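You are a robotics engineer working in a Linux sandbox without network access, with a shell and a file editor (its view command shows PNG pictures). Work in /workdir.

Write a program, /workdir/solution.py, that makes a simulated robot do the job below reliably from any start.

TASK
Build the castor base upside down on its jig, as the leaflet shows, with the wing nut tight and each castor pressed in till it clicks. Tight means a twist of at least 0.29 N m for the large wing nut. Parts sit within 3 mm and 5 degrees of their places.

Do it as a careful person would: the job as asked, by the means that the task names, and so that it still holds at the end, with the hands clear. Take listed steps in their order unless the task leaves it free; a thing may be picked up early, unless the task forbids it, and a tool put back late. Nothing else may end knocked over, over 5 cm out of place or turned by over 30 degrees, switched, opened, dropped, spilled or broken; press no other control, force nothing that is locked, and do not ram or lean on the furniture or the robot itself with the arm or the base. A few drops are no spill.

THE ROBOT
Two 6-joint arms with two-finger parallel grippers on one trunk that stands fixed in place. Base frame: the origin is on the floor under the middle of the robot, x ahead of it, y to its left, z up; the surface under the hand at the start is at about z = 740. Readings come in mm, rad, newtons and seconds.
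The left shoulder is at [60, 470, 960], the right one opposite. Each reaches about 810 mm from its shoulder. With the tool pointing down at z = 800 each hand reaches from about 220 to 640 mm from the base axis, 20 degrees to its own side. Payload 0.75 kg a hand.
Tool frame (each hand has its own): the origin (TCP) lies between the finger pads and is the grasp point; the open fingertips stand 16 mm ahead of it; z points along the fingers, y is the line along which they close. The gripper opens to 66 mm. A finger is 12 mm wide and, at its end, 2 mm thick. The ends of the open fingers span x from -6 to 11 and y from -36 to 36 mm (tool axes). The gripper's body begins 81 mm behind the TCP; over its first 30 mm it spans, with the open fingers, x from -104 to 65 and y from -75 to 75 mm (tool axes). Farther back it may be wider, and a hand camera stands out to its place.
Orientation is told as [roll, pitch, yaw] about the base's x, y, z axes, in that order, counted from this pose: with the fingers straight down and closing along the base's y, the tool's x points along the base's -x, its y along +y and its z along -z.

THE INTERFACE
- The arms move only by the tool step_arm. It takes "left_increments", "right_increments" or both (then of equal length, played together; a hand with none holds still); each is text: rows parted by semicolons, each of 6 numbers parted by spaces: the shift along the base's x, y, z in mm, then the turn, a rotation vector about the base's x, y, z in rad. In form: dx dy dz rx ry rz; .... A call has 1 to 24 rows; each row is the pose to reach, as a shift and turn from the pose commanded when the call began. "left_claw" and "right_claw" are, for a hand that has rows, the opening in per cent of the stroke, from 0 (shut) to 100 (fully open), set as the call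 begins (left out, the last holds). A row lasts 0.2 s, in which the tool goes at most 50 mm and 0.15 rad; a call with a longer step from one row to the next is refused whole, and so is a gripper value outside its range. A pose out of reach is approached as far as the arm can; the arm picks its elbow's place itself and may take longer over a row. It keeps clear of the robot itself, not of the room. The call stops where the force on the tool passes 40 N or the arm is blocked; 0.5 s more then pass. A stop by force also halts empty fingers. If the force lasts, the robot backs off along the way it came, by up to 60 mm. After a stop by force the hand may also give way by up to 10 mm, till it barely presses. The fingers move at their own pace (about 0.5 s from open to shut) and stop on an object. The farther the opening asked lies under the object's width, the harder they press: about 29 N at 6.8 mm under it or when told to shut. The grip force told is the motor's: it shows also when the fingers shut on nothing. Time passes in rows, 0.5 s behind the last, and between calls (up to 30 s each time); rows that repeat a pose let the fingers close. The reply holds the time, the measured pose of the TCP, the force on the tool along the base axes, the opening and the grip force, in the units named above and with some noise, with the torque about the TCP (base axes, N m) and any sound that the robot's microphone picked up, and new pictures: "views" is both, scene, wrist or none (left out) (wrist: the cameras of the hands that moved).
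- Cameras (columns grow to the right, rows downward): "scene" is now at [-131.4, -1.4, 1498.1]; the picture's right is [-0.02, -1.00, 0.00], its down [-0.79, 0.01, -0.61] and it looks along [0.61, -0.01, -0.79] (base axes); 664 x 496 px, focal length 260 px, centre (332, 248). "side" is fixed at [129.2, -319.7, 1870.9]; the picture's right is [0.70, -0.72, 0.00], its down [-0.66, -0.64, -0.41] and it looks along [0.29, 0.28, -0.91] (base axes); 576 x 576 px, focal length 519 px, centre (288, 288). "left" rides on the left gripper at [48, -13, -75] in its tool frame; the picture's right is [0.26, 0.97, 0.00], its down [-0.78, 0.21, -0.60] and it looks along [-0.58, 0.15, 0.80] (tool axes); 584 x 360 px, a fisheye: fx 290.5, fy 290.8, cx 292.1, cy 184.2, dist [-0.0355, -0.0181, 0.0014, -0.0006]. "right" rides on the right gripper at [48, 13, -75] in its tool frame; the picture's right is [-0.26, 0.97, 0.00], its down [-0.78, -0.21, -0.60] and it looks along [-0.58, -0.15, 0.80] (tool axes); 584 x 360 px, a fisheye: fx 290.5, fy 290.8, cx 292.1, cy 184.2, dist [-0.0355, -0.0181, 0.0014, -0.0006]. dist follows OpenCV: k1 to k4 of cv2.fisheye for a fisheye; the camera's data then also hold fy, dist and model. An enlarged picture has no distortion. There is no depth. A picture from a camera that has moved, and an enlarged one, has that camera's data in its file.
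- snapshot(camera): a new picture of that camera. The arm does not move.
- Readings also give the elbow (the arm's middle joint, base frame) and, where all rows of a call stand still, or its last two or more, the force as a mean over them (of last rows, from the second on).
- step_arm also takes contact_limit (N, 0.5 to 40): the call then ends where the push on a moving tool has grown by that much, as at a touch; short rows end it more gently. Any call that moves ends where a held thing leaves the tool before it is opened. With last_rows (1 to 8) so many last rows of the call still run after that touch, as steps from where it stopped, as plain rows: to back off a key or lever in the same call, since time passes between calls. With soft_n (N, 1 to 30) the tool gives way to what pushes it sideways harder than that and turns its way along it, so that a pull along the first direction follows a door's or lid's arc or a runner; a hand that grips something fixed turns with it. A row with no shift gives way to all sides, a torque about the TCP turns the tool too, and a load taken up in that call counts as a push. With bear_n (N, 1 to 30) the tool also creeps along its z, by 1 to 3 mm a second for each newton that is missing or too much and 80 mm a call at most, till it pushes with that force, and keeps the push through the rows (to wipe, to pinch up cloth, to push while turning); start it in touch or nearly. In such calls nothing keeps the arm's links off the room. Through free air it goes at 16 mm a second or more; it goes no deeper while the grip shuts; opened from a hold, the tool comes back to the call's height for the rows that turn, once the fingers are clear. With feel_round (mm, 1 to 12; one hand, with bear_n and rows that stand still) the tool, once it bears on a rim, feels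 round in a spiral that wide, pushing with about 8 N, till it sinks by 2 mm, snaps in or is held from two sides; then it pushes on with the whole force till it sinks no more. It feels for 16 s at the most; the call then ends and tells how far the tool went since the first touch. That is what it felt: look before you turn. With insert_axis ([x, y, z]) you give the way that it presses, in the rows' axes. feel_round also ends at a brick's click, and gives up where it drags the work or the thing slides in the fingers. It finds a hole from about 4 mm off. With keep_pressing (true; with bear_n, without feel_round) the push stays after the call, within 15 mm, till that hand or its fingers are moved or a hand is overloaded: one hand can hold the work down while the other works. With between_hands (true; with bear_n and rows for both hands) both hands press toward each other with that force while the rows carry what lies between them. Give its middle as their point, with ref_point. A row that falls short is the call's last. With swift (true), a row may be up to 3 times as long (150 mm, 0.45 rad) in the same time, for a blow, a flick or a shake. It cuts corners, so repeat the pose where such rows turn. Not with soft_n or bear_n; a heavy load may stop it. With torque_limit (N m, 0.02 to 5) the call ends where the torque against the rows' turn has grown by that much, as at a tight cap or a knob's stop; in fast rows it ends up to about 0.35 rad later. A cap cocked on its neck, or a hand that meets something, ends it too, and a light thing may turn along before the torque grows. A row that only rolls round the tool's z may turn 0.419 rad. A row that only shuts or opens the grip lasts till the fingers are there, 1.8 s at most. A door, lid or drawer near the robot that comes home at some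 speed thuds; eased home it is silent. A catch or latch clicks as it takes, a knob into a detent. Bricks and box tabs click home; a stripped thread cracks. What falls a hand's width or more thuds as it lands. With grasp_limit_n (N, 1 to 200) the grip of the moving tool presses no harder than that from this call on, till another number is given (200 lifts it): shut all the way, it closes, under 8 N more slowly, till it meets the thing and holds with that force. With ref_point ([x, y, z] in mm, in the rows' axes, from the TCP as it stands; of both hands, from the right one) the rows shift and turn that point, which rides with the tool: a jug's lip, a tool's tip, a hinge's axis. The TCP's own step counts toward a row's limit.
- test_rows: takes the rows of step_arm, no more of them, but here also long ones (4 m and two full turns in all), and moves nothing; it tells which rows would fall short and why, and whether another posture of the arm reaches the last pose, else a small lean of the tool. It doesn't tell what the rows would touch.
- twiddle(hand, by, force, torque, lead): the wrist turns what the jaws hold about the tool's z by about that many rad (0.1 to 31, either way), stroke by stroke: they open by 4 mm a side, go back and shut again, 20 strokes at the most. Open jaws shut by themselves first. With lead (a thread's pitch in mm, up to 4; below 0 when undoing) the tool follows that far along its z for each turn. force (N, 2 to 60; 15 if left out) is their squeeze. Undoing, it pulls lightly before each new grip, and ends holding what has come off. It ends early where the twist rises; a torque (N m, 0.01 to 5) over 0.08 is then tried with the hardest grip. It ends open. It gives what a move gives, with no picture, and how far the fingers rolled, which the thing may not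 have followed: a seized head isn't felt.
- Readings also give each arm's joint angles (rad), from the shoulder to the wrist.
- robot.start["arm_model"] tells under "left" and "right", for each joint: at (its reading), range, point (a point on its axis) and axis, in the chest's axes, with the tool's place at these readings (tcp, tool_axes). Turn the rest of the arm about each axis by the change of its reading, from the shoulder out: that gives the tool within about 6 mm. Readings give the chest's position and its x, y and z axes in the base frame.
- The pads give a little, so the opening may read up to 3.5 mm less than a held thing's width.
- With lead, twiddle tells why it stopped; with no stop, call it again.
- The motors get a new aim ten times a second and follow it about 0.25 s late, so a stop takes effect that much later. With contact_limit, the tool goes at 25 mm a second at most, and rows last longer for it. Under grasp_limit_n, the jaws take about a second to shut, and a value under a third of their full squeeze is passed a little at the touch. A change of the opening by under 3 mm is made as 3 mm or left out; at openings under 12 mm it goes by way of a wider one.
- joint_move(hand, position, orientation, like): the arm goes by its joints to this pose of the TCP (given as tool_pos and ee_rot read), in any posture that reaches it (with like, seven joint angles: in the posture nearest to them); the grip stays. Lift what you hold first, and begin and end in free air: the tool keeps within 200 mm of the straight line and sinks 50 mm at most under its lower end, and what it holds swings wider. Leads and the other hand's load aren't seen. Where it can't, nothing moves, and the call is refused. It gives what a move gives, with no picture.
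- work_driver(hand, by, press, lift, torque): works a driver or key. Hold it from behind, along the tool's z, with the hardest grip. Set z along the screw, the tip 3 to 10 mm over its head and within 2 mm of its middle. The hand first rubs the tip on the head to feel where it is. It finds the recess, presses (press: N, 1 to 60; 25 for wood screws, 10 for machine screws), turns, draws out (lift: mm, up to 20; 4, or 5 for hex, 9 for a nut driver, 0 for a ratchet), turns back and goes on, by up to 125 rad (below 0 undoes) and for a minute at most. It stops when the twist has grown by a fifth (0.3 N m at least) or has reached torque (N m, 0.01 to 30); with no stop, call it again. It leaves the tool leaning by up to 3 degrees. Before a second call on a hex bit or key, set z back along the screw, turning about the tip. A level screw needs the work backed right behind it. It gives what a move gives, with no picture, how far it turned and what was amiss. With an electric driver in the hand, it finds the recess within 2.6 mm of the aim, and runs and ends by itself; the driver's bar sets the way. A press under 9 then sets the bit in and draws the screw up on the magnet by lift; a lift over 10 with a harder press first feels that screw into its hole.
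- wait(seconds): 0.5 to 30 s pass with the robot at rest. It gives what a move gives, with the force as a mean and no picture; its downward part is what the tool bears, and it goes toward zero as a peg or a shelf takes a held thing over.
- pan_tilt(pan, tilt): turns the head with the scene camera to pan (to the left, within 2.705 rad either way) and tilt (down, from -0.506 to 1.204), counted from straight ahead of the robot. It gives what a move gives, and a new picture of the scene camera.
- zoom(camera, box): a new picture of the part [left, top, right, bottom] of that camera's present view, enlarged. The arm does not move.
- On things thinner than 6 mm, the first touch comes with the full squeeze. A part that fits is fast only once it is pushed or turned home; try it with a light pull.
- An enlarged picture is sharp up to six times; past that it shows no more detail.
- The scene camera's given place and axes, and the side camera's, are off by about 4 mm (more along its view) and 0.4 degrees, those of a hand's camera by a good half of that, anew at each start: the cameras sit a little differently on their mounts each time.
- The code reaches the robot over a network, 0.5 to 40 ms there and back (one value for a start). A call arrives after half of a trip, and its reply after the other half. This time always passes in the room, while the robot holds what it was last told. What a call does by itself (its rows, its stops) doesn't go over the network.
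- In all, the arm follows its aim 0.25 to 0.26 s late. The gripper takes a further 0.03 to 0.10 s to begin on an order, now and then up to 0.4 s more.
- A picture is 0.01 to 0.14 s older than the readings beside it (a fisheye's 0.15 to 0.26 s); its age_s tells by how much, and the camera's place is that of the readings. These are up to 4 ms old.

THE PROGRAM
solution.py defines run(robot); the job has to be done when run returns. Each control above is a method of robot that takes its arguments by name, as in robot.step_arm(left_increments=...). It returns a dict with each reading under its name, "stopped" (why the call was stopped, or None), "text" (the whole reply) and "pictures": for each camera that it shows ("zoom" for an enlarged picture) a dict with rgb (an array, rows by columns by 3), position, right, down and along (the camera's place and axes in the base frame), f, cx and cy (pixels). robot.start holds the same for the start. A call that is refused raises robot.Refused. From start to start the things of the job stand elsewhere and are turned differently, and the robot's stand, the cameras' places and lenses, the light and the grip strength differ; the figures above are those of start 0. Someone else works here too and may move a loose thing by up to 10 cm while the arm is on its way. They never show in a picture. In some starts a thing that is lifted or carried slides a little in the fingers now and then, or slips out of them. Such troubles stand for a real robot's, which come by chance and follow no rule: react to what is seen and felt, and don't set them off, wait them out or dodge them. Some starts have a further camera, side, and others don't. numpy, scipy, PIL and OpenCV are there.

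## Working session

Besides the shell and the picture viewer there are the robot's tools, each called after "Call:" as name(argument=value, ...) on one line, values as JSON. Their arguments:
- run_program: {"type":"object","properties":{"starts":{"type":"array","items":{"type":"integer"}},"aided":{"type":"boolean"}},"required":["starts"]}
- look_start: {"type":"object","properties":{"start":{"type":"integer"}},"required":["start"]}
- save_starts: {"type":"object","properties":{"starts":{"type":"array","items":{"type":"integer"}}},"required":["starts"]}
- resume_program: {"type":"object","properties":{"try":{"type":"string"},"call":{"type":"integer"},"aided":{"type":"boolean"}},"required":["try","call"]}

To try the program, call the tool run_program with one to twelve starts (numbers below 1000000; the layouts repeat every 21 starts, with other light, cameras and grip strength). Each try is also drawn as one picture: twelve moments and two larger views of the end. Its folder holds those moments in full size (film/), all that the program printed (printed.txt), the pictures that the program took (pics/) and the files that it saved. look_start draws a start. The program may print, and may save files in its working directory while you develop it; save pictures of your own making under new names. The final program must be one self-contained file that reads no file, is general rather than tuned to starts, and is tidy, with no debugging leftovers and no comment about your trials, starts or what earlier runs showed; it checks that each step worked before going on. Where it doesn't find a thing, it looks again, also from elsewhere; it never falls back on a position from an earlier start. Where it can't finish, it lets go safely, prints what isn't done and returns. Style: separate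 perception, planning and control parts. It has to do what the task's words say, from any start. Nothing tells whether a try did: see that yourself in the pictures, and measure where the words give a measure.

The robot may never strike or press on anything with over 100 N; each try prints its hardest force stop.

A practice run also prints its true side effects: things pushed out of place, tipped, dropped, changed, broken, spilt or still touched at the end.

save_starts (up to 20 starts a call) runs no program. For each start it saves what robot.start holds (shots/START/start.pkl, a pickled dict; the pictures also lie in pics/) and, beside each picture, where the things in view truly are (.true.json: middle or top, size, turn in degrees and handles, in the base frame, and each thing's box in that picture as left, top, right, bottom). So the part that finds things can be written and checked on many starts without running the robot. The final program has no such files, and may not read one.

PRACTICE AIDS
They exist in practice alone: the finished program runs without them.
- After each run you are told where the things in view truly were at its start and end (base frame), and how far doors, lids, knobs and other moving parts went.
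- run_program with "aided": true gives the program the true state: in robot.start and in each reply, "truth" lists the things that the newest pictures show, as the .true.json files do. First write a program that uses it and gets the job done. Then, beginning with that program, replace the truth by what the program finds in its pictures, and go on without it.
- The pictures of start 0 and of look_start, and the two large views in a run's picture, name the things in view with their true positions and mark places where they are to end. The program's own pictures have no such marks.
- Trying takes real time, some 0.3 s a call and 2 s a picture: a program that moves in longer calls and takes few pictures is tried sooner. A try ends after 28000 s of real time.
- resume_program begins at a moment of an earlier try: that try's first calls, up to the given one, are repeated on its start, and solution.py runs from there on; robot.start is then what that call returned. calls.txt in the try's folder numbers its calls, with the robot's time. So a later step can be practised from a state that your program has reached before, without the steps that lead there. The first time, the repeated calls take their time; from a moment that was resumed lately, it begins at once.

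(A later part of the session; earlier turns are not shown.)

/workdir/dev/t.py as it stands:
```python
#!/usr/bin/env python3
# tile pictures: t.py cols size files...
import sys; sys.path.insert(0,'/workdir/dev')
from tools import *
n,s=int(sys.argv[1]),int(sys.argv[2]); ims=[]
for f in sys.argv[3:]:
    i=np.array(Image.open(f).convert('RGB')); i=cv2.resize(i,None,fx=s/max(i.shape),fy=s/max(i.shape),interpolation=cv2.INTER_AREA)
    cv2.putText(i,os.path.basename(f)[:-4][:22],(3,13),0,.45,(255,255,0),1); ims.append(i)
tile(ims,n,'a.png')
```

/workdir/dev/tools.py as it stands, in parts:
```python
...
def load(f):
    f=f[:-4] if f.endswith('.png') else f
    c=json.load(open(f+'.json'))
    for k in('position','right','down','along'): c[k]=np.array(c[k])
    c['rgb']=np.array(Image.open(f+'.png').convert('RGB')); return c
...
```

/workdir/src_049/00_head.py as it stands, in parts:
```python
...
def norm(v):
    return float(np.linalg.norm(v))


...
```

View /workdir/viz/end_a.png

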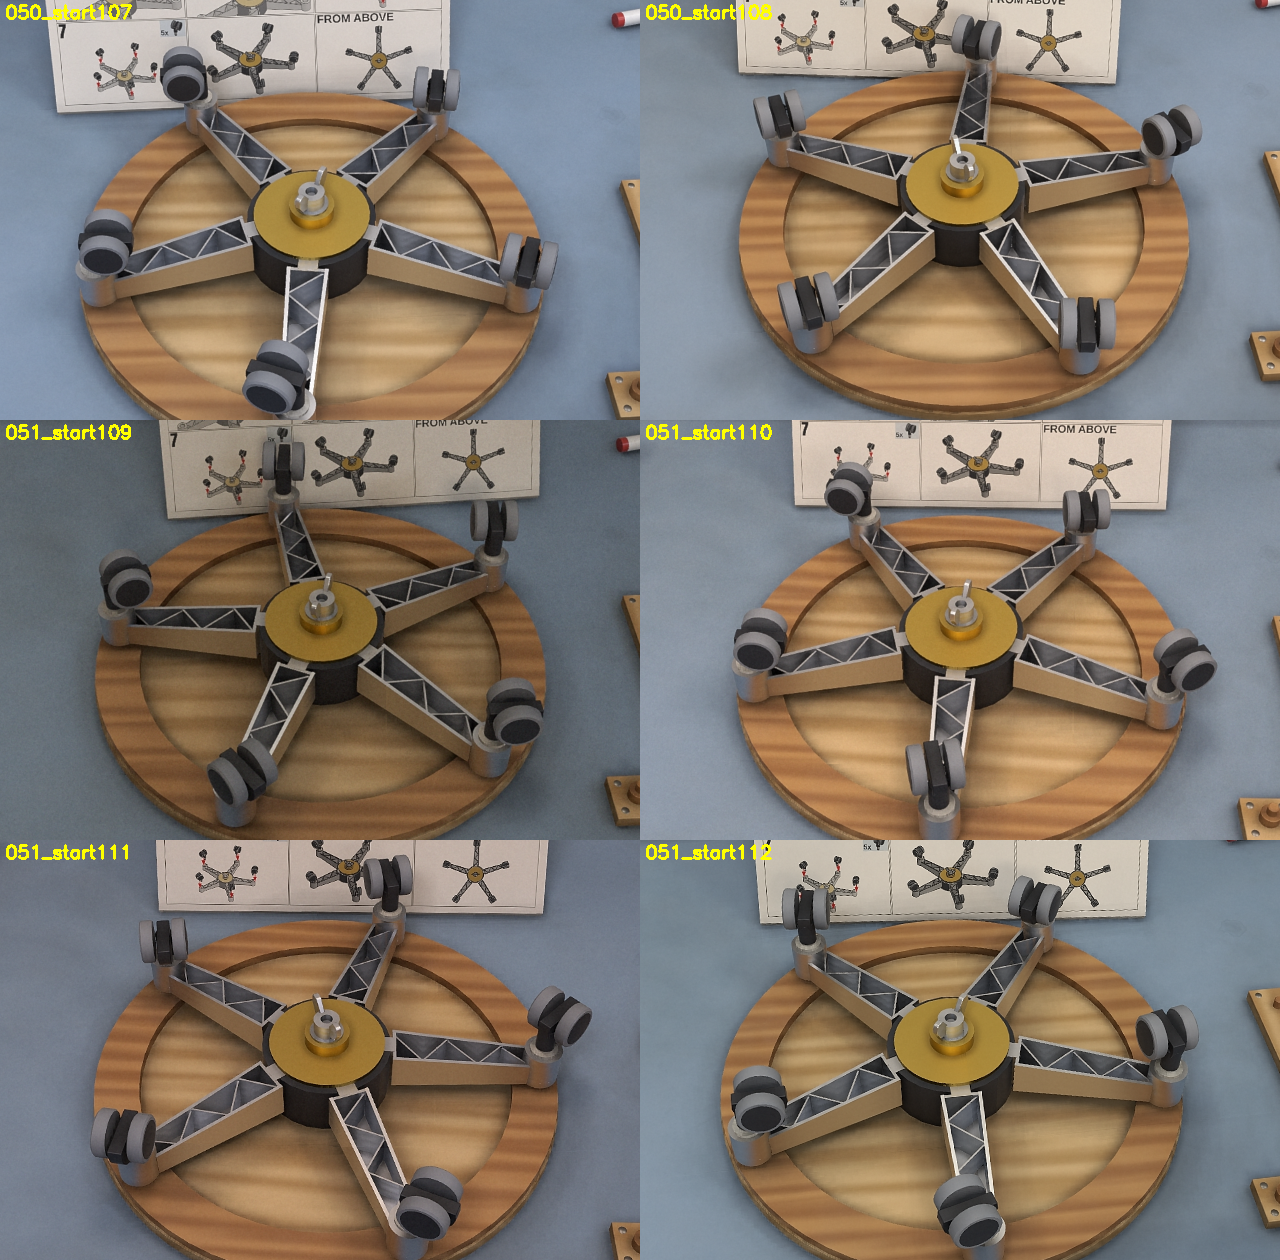

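View /workdir/viz/end_b.png

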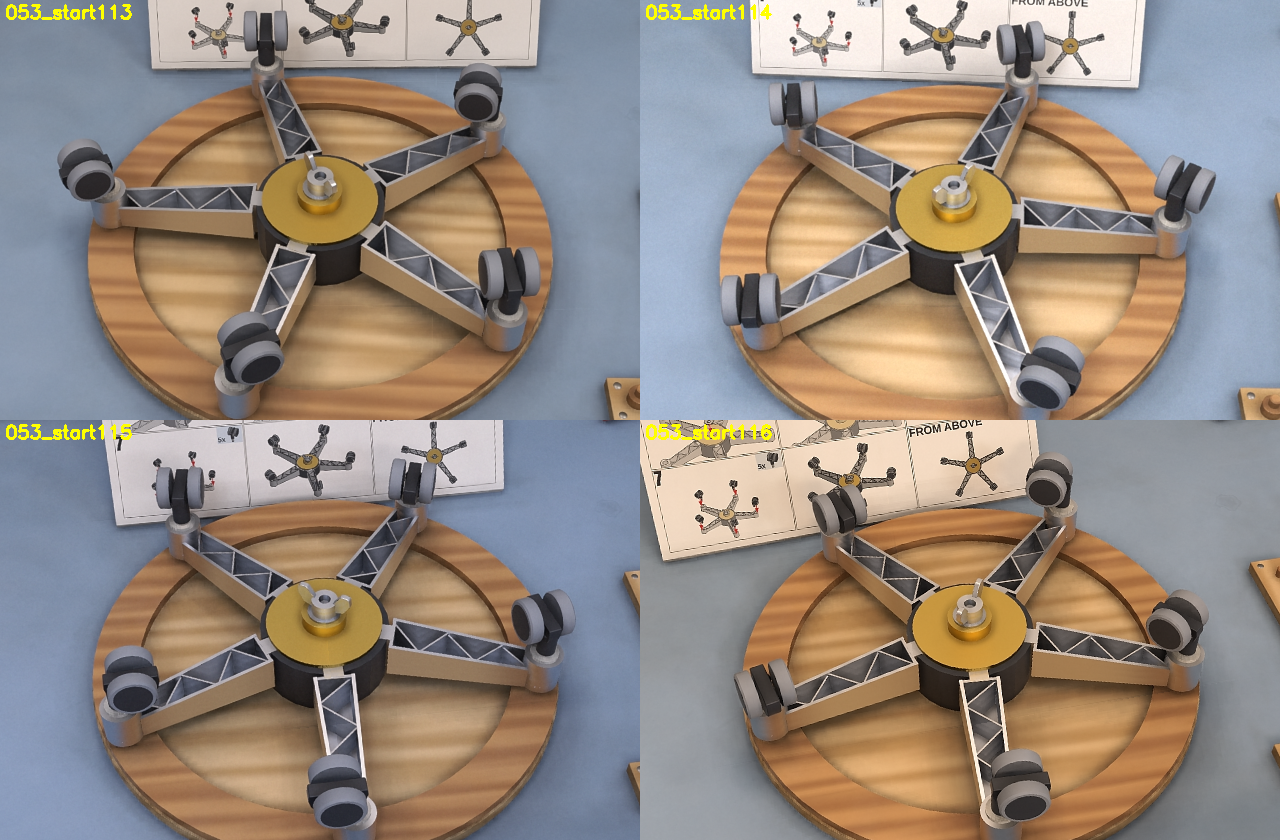

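```bash
cd /workdir && python3 - <<'E'
import numpy as np
D={109:((550,-33.5),[(589,-151,-71),(592,81,69),(673,-38,-3),(449,-103,-147),(454,41,141)]),
110:((550,15),[(673,13,-1),(589,131,71),(448,83,146),(450,-57,-145),(587,-103,-73)]),
111:((500.5,16),[(537,-102,-73),(623,11,-3),(543,131,69),(404,91,141),(399,-53,-147)]),
112:((501,-84),[(543,31,69),(404,-8,141),(539,-201,-71),(623,-89,-3),(398,-152,-147)]),
113:((499,14.5),[(622,6,-5),(546,128,67),(396,-50,-149),(403,90,142),(529,-105,-77)]),
114:((500.5,16.5),[(623,10,-4),(545,131,68),(405,93,140),(398,-51,-148),(537,-101,-72)]),
115:((500.5,-83.5),[(623,-90,-4),(405,-7,140),(537,-201,-72),(545,31,68),(398,-151,-148)]),
116:((501,-134),[(534,-253,-75),(624,-140,-3),(544,-20,69),(405,-58,141),(402,-207,-143)])}
for s,(c,L) in D.items():
    L=np.array(L,float); d=L[:,:2]-c; r=np.hypot(*d.T); a=(np.degrees(np.arctan2(d[:,1],d[:,0]))+36)%72-36; y=(L[:,2]+36)%72-36
    print(s,'radius',r.min().round(1),r.max().round(1),'side +-mm',(np.radians(np.ptp(a))*123/2).round(1),'turn +-deg',np.ptp(y)/2)
import json,glob,os
for r in ('051_start109','053_start113','053_start116'):
    fs=sorted(glob.glob(f'runs/{r}/pics/*_zoom.json'),key=lambda f:int(os.path.basename(f).split('_')[0]))
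    seq=[(int(os.path.basename(f).split('_')[0]),json.load(open(f))['position'][2]>1400) for f in fs]
    print(r)
    for i,(n,h) in enumerate(seq):
        if h and i and not seq[i-1][1]:
            print('  survey',n,'before',[m for m,k in seq[max(0,i-3):i]],'after',[m for m,k in seq[i:] if not k][:3])
E
```

```text
109 radius 121.5 123.8 side +-mm 2.7 turn +-deg 2.0
110 radius 122.4 123.7 side +-mm 3.5 turn +-deg 1.5
111 radius 122.2 123.5 side +-mm 1.6 turn +-deg 1.0
112 radius 122.1 123.4 side +-mm 2.7 turn +-deg 2.0
113 radius 121.5 123.3 side +-mm 2.5 turn +-deg 1.5
114 radius 122.4 123.0 side +-mm 2.7 turn +-deg 2.0
115 radius 122.4 123.0 side +-mm 2.7 turn +-deg 2.0
116 radius 121.8 123.5 side +-mm 3.4 turn +-deg 2.0
051_start109
  survey 54 before [46, 48, 51] after [70, 82, 90]
  survey 109 before [82, 90, 95] after [125, 135, 143]
  survey 752 before [702, 722, 745] after [767, 780, 786]
  survey 945 before [935, 937, 942] after [960, 967, 973]
  survey 1193 before [1181, 1183, 1189] after [1214]
053_start113
  survey 54 before [46, 48, 51] after [70, 83, 92]
  survey 653 before [607, 628, 643] after [669, 678, 691]
  survey 860 before [849, 851, 856] after [876, 878, 888]
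  survey 1159 before [1146, 1148, 1156] after [1182]
053_start116
  survey 49 before [40, 43, 45] after [65, 79, 87]
  survey 271 before [238, 251, 257] after [287, 296, 303]
  survey 688 before [644, 664, 681] after [703, 715, 719]
  survey 854 before [843, 845, 851] after [869, 878, 883]
  survey 1102 before [1091, 1093, 1099] after [1126, 1136]
```

```bash
cd /workdir && nproc && sed -n 1,125p src/11_parts.py && grep -n -i "play\|slack" src/1*.py src/2*.py | head -30; ls; ls runs | cut -c1-3 | uniq -c | tail -32 | tr '\n' ' '
```

```text
2

TABLE = 740.0                               # the work top's height
HUB_TOP, STUD_TOP, JIG_FLOOR, SLOT_FLOOR = 62.0, 89.0, 12.0, 22.0       # above the work top
SLOT_ANGLES = [k * 72 * DEG for k in (0, 1, -1, 2, -2)]


def hub_shape():
    """The hub on its jig. Origin: on the work top under the stud; x: along one slot."""
    hub = Shape(2.5, "hub")
    radius, back, front, wide, neck = 57.9, 33.25, 47.0, 15.93, 8.93
    mouth, gap = math.sqrt(radius ** 2 - neck ** 2), math.asin(neck / radius)
    slot = np.array([(mouth - 2, -neck - 10), (mouth, -neck), (front, -neck), (front, -wide),
                     (back, -wide), (back, wide), (front, wide), (front, neck), (mouth, neck),
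                     (mouth - 2, neck + 10)])
    for angle in SLOT_ANGLES:
        corners = slot @ rot(EZ * angle)[:2, :2].T
        hub.outline(corners[1:-1], HUB_TOP, closed=False)
        hub.ring(radius, HUB_TOP, arc=(angle + gap, angle + 72 * DEG - gap))
        hub.upright(*corners[:3], SLOT_FLOOR, HUB_TOP)
        hub.upright(*corners[-3:], SLOT_FLOOR, HUB_TOP)
    hub.ring(radius, JIG_FLOOR, facing=-1)
    hub.wall(radius, JIG_FLOOR, HUB_TOP)
    hub.drum(radius - 0.5, 0, HUB_TOP, sides=25)
    hub.wall(4.85, HUB_TOP + 1, STUD_TOP - 1.5)
    hub.ring(4.0, STUD_TOP)
    hub.drum(4.9, HUB_TOP, STUD_TOP)
    hub.step = 7.0
    hub.ring(213.7, 21.7)
    hub.ring(172.4, 21.7, outward=-1)
    hub.ring(172.4, JIG_FLOOR, facing=-1, outward=-1)
    hub.ring(215.6, 0, facing=-1)
    return hub


def finger_shape(side):
    """One finger, in the tool's axes, where it stands when the gripper is shut."""
    finger = Shape(1.5)
    near, far, heel, apex, knee, back, ridge = np.array(
        [(8.5, 0.35, 16.65), (-0.95, 0, 15.85), (-22.2, 5.75, -45), (2.3, 1.65, 0),
         (10.35, 5.4, -40), (8.5, 1.9, 16.65), (18.45, 20.15, -30)]) * [1, side, 1]
    for a, b in ((near, far), (far, heel), (apex, knee), (back, ridge)):
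        finger.line(a, b, -side * EY, -side * EY)
    root = np.array([(27, 6, -45), (27, 20, -45), (-22, 20, -45), (-1, 2, 16)]) * [1, side, 1]
    finger.solids.append(Solid([near, far, heel, back, ridge, *root]))
    return finger


PAD = np.array([3.8, 0.0, 12.0])            # where the fingers bear on a thing, in the tool's frame
TIP = np.array([3.8, 0.0, 16.2])
FINGERS = {side: finger_shape(side) for side in (1, -1)}
HUB = hub_shape()
SLOT_RIMS = HUB.edges[(HUB.edges[:, 2] == HUB_TOP) & (np.hypot(*HUB.edges[:, :2].T) < 57), :3]


LEG_SEAT, SOCKET, SOCKET_TOP = 123.1, 72.0, 38.4    # a leg's middle from the stud; along and up a leg


def leg_shape():
    """A leg. Origin: the middle of its underside; x: from the T-shaped head to the socket."""
    leg = Shape(2.0, "leg")
    half = [(59, 13.08, 27.6), (-63.03, 18.03, 40), (-63.03, 8.6, 40), (-75.83, 8.6, 40),
            (-75.83, 15.47, 40), (-89, 15.47, 40)]
    corners = np.array(half + [(x, -y, z) for x, y, z in half[::-1]])
    leg.outline(corners[:, :2], corners[:, 2], closed=False)
    leg.outline(corners[:, :2], 3.8, -1, closed=False)
    for k in (1, 4, 5, 6, 7, 10):
        leg.upright(*corners[k - 1:k + 2, :2], 3.8, 40)
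    near, far, mirror = np.array([-59.8, 14.7, 39.7]), np.array([56, 10.0, 27.9]), [1, -1, 1]
    for a, b in ((near, far), (near * mirror, far * mirror), (near, near * mirror)):
        leg.line(a, b, EZ, EZ)
    socket = shift(SOCKET, 0, 0)
    leg.ring(16.93, SOCKET_TOP, base=socket)
    leg.ring(9.45, SOCKET_TOP, outward=-1, base=socket)
    leg.ring(16.93, 3.8, -1, base=socket, arc=(-2.3, 2.3))
    leg.wall(16.93, 3.8, SOCKET_TOP, socket)
    leg.drum(16.93, 0, SOCKET_TOP, socket)
    leg.block((-89, -75.83), (-15.47, 15.47), (0, 40))
    leg.block((-75.83, -63.03), (-8.6, 8.6), (0, 40))
    leg.solids.append(Solid([(x, y * side, z * up) for x, y, z in half[:2]
                             for side in (1, -1) for up in (0, 1)]))
    return leg


STEM, AXLE = 21.3, np.array([14.1, 0.0, 29.0])      # a castor's stem length and its axle's middle


def swivel(angles):
    """The turns of a castor's fork about the axle."""
    return shift(AXLE) @ turn(EY, angles) @ shift(-AXLE)


def castor_shape(wheel_edges=True):
    """A castor. Origin: on the stem, under its collar; z: away from the stem's tip; y: the axle."""
    castor = Shape(1.5, "castor")
    castor.wall(5.02, 1.6 - STEM, 0)
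    castor.ring(3.4, -STEM, -1)
    castor.ring(5.02, 1.6 - STEM, -1)
    castor.drum(5.02, 1 - STEM, 0, sides=10)
    castor.ring(8.0, 0, -1)
    castor.ring(8.0, 1.7)
    castor.wall(8.4, 2.2, 14)
    castor.drum(8.2, 0, 25, sides=12)
    for side in (1, -1):
        wheel = shift(AXLE) @ turn(EX, -side * math.pi / 2)
        if wheel_edges:
            castor.ring(16.07, 21.2, base=wheel)
            castor.ring(20, 19.56, base=wheel)
            castor.ring(20, 10, -1, base=wheel)
            castor.wall(20, 10, 19.56, wheel)
        castor.ring(22.7, 5.45, base=wheel, arc=sorted((-0.25 * side, 1.6 * side)))
        castor.drum(20, 10, 19.56, wheel, sides=20)
        castor.drum(20, 19.56, 21.2, wheel, 18.5, sides=12)
    arc = np.linspace(-0.25, 1.8, 8)
    hood = np.r_[np.c_[np.cos(arc), 0 * arc, -np.sin(arc)] * 22.7, [[0, 0, 5]]] + AXLE
    castor.solids.append(Solid(np.r_[hood + 5.45 * EY, hood - 5.45 * EY]))
    return castor


BUSH_TOP, FLANGE = 25.0, 2.7


def bush_shape():
    """A bush. Origin: the middle of its narrow end; z: toward the flange."""
    bush = Shape(1.3, "bush")
    bush.ring(12.5, BUSH_TOP)
src/12_fittings.py:12:    play: float                 # how far off the middle its leading end may be at the mouth
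src/22_search.py:41:    The coarse layers forgive a miss of SLACK pixels, the fine ones of about one.
src/22_search.py:44:    SLACK = 4
src/22_search.py:58:            coarse.append(cv2.dilate(ridges, round_kernel(self.SLACK)))
src/22_search.py:72:            for layer, width in ((self.fine[k], 5), (self.coarse[k], 2 * self.SLACK + 2)):
src/22_search.py:112:        stride, found = self.SLACK + 1, []
__pycache__
dev
final_050.py
pics
runs
shots
solution.py
src
src_039
src_040
src_046
src_047
src_048
src_049
start0
viz
      1 022       1 023       1 024      10 025       2 026       1 027       1 028       4 029       1 030       1 031       1 032       1 033       1 034       4 035       4 036       1 037       4 038       4 039       4 040       1 041       1 042       1 043       1 044       1 045       4 046       4 047       4 048       4 049       4 050       4 051       1 052       4 053 
```

```bash
cd /workdir && python3 - <<'E'
import numpy as np
from scipy.optimize import least_squares
# legs (x,y,turn), bushes (x,y), washer
D={109:([(589,-151,-71),(592,81,69),(673,-38,-3),(449,-103,-147),(454,41,141)],[(398,87),(618,149),(388,-142),(745,-42),(613,-219)],(550,-34)),
110:([(673,13,-1),(589,131,71),(448,83,146),(450,-57,-145),(587,-103,-73)],[(390,-98),(388,123),(613,199),(745,11),(608,-172)],(550,15)),
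111:([(537,-102,-73),(623,11,-3),(543,131,69),(404,91,141),(399,-53,-147)],[(568,198),(696,8),(559,-172),(338,-93),(347,136)],(501,16)),
112:([(543,31,69),(404,-8,141),(539,-201,-71),(623,-89,-3),(398,-152,-147)],[(348,37),(338,-191),(563,-269),(696,-93),(569,98)],(501,-84)),
113:([(622,6,-5),(546,128,67),(396,-50,-149),(403,90,142),(529,-105,-77)],[(694,-1),(575,195),(546,-175),(346,135),(333,-87)],(499,15)),
114:([(623,10,-4),(545,131,68),(405,93,140),(398,-51,-148),(537,-101,-72)],[(695,5),(337,-89),(559,-170),(572,198),(350,140)],(500,16)),
115:([(623,-90,-4),(405,-7,140),(537,-201,-72),(545,31,68),(398,-151,-148)],[(696,-95),(560,-269),(336,-189),(572,98),(350,40)],(501,-84)),
116:([(534,-253,-75),(624,-140,-3),(544,-20,69),(405,-58,141),(402,-207,-143)],[(553,-323),(696,-144),(349,-13),(343,-250),(570,48)],(501,-134))}
for s,(L,B,w) in D.items():
    L=np.array(L,float);B=np.array(B,float)
    B=B[[np.argmin(np.linalg.norm(B-l[:2],axis=1)) for l in L]]
    k=np.round(L[:,2]/72)*72; y=L[:,2]-k; odd=np.argmax(abs(y-np.median(y))); g=(np.arange(5)==odd)*1
    def res(p):
        c=p[:2]; out=[(c-w)*.5]
        for P,r,a in((L[:,:2],p[2],p[4:6]),(B,p[3],p[6:8])):
            t=np.radians(k+a[g]); out.append((P-c-r*np.c_[np.cos(t),np.sin(t)]).ravel())
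        return np.concatenate(out)
    f=least_squares(res,[*w,123,195,0,0,0,0]);p=f.x
    dm=np.radians(p[5]-p[4])*p[2]; db=np.radians(p[7]-p[6])*p[3]; yaw=(db-dm)/(p[3]-p[2])
    print(s,'rms %.2f  half spread: middle %.2f mm, socket %.2f mm, turn %.2f deg, pivot r %.0f'%(f.fun.std(),dm/2,db/2,np.degrees(yaw)/2,p[2]-dm/yaw),'centre',p[:2].round(1))
E
```

```text
109 rms 0.21  half spread: middle 2.24 mm, socket 5.19 mm, turn 2.33 deg, pivot r 68 centre [550.5 -34.1]
110 rms 0.19  half spread: middle 2.75 mm, socket 5.11 mm, turn 1.87 deg, pivot r 39 centre [550.   14.3]
111 rms 0.30  half spread: middle 1.39 mm, socket 2.60 mm, turn 0.96 deg, pivot r 40 centre [500.6  15.3]
112 rms 0.27  half spread: middle 2.73 mm, socket 5.54 mm, turn 2.23 deg, pivot r 53 centre [500.5 -84.2]
113 rms 0.29  half spread: middle 2.42 mm, socket 4.27 mm, turn 1.47 deg, pivot r 28 centre [499.8  14.6]
114 rms 0.23  half spread: middle 2.20 mm, socket 4.60 mm, turn 1.91 deg, pivot r 57 centre [500.8  16.2]
115 rms 0.25  half spread: middle 2.19 mm, socket 5.29 mm, turn 2.45 deg, pivot r 71 centre [500.8 -83.7]
116 rms 0.20  half spread: middle 2.76 mm, socket 4.66 mm, turn 1.51 deg, pivot r 18 centre [ 501.2 -134.8]
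```

```bash
cd /workdir; for r in runs/025_* runs/053_*; do stat -c '%y %n' $r/solution.py $r/printed.txt | cut -c1-16,36-; done | head -30; python3 dev/t.py 3 420 runs/053_start116/pics/{251,257,287}_zoom.png runs/051_start109/pics/{935,937,942}_zoom.png runs/053_start113/pics/{607,628,643}_zoom.png
```

```text
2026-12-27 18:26 runs/025_start10/solution.py
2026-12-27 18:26 runs/025_start10/printed.txt
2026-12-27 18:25 runs/025_start11/solution.py
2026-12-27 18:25 runs/025_start11/printed.txt
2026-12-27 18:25 runs/025_start12/solution.py
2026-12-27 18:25 runs/025_start12/printed.txt
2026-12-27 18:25 runs/025_start13/solution.py
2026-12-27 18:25 runs/025_start13/printed.txt
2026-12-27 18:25 runs/025_start14/solution.py
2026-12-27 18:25 runs/025_start14/printed.txt
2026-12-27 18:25 runs/025_start15/solution.py
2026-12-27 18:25 runs/025_start15/printed.txt
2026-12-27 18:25 runs/025_start16/solution.py
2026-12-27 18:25 runs/025_start16/printed.txt
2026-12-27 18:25 runs/025_start17/solution.py
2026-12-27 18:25 runs/025_start17/printed.txt
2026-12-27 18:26 runs/025_start18/solution.py
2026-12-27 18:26 runs/025_start18/printed.txt
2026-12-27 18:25 runs/025_start19/solution.py
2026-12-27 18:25 runs/025_start19/printed.txt
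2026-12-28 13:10 runs/053_start113/solution.py
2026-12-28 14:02 runs/053_start113/printed.txt
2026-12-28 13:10 runs/053_start114/solution.py
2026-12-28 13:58 runs/053_start114/printed.txt
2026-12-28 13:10 runs/053_start115/solution.py
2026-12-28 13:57 runs/053_start115/printed.txt
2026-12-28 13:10 runs/053_start116/solution.py
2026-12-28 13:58 runs/053_start116/printed.txt
```

View /workdir/viz/a.png

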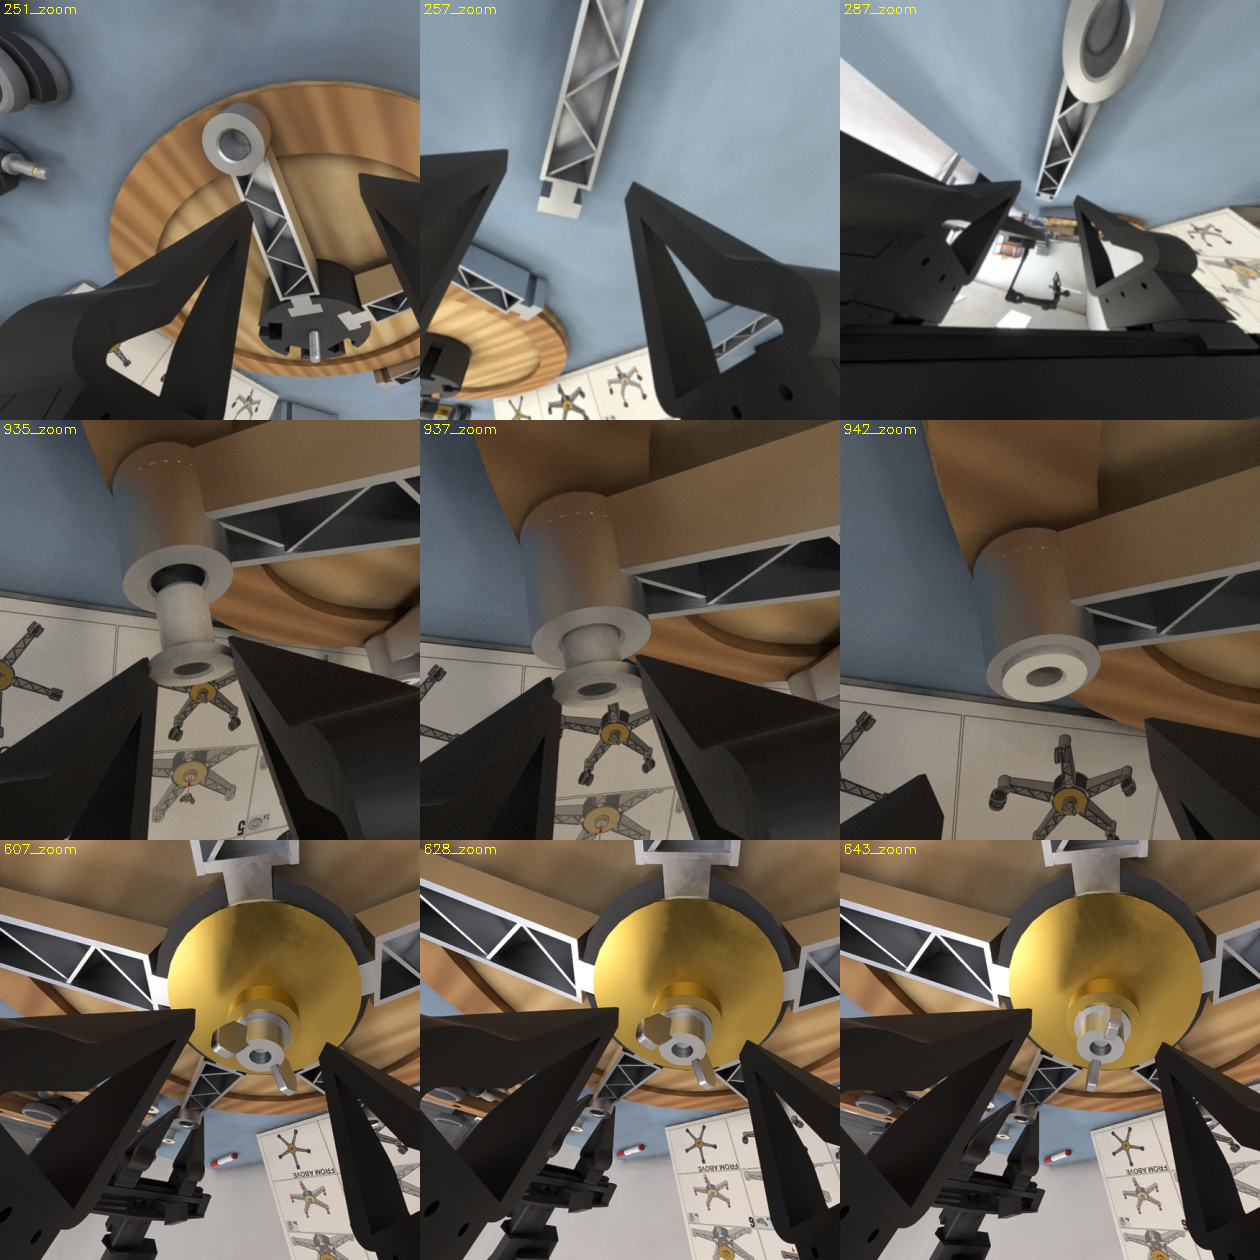

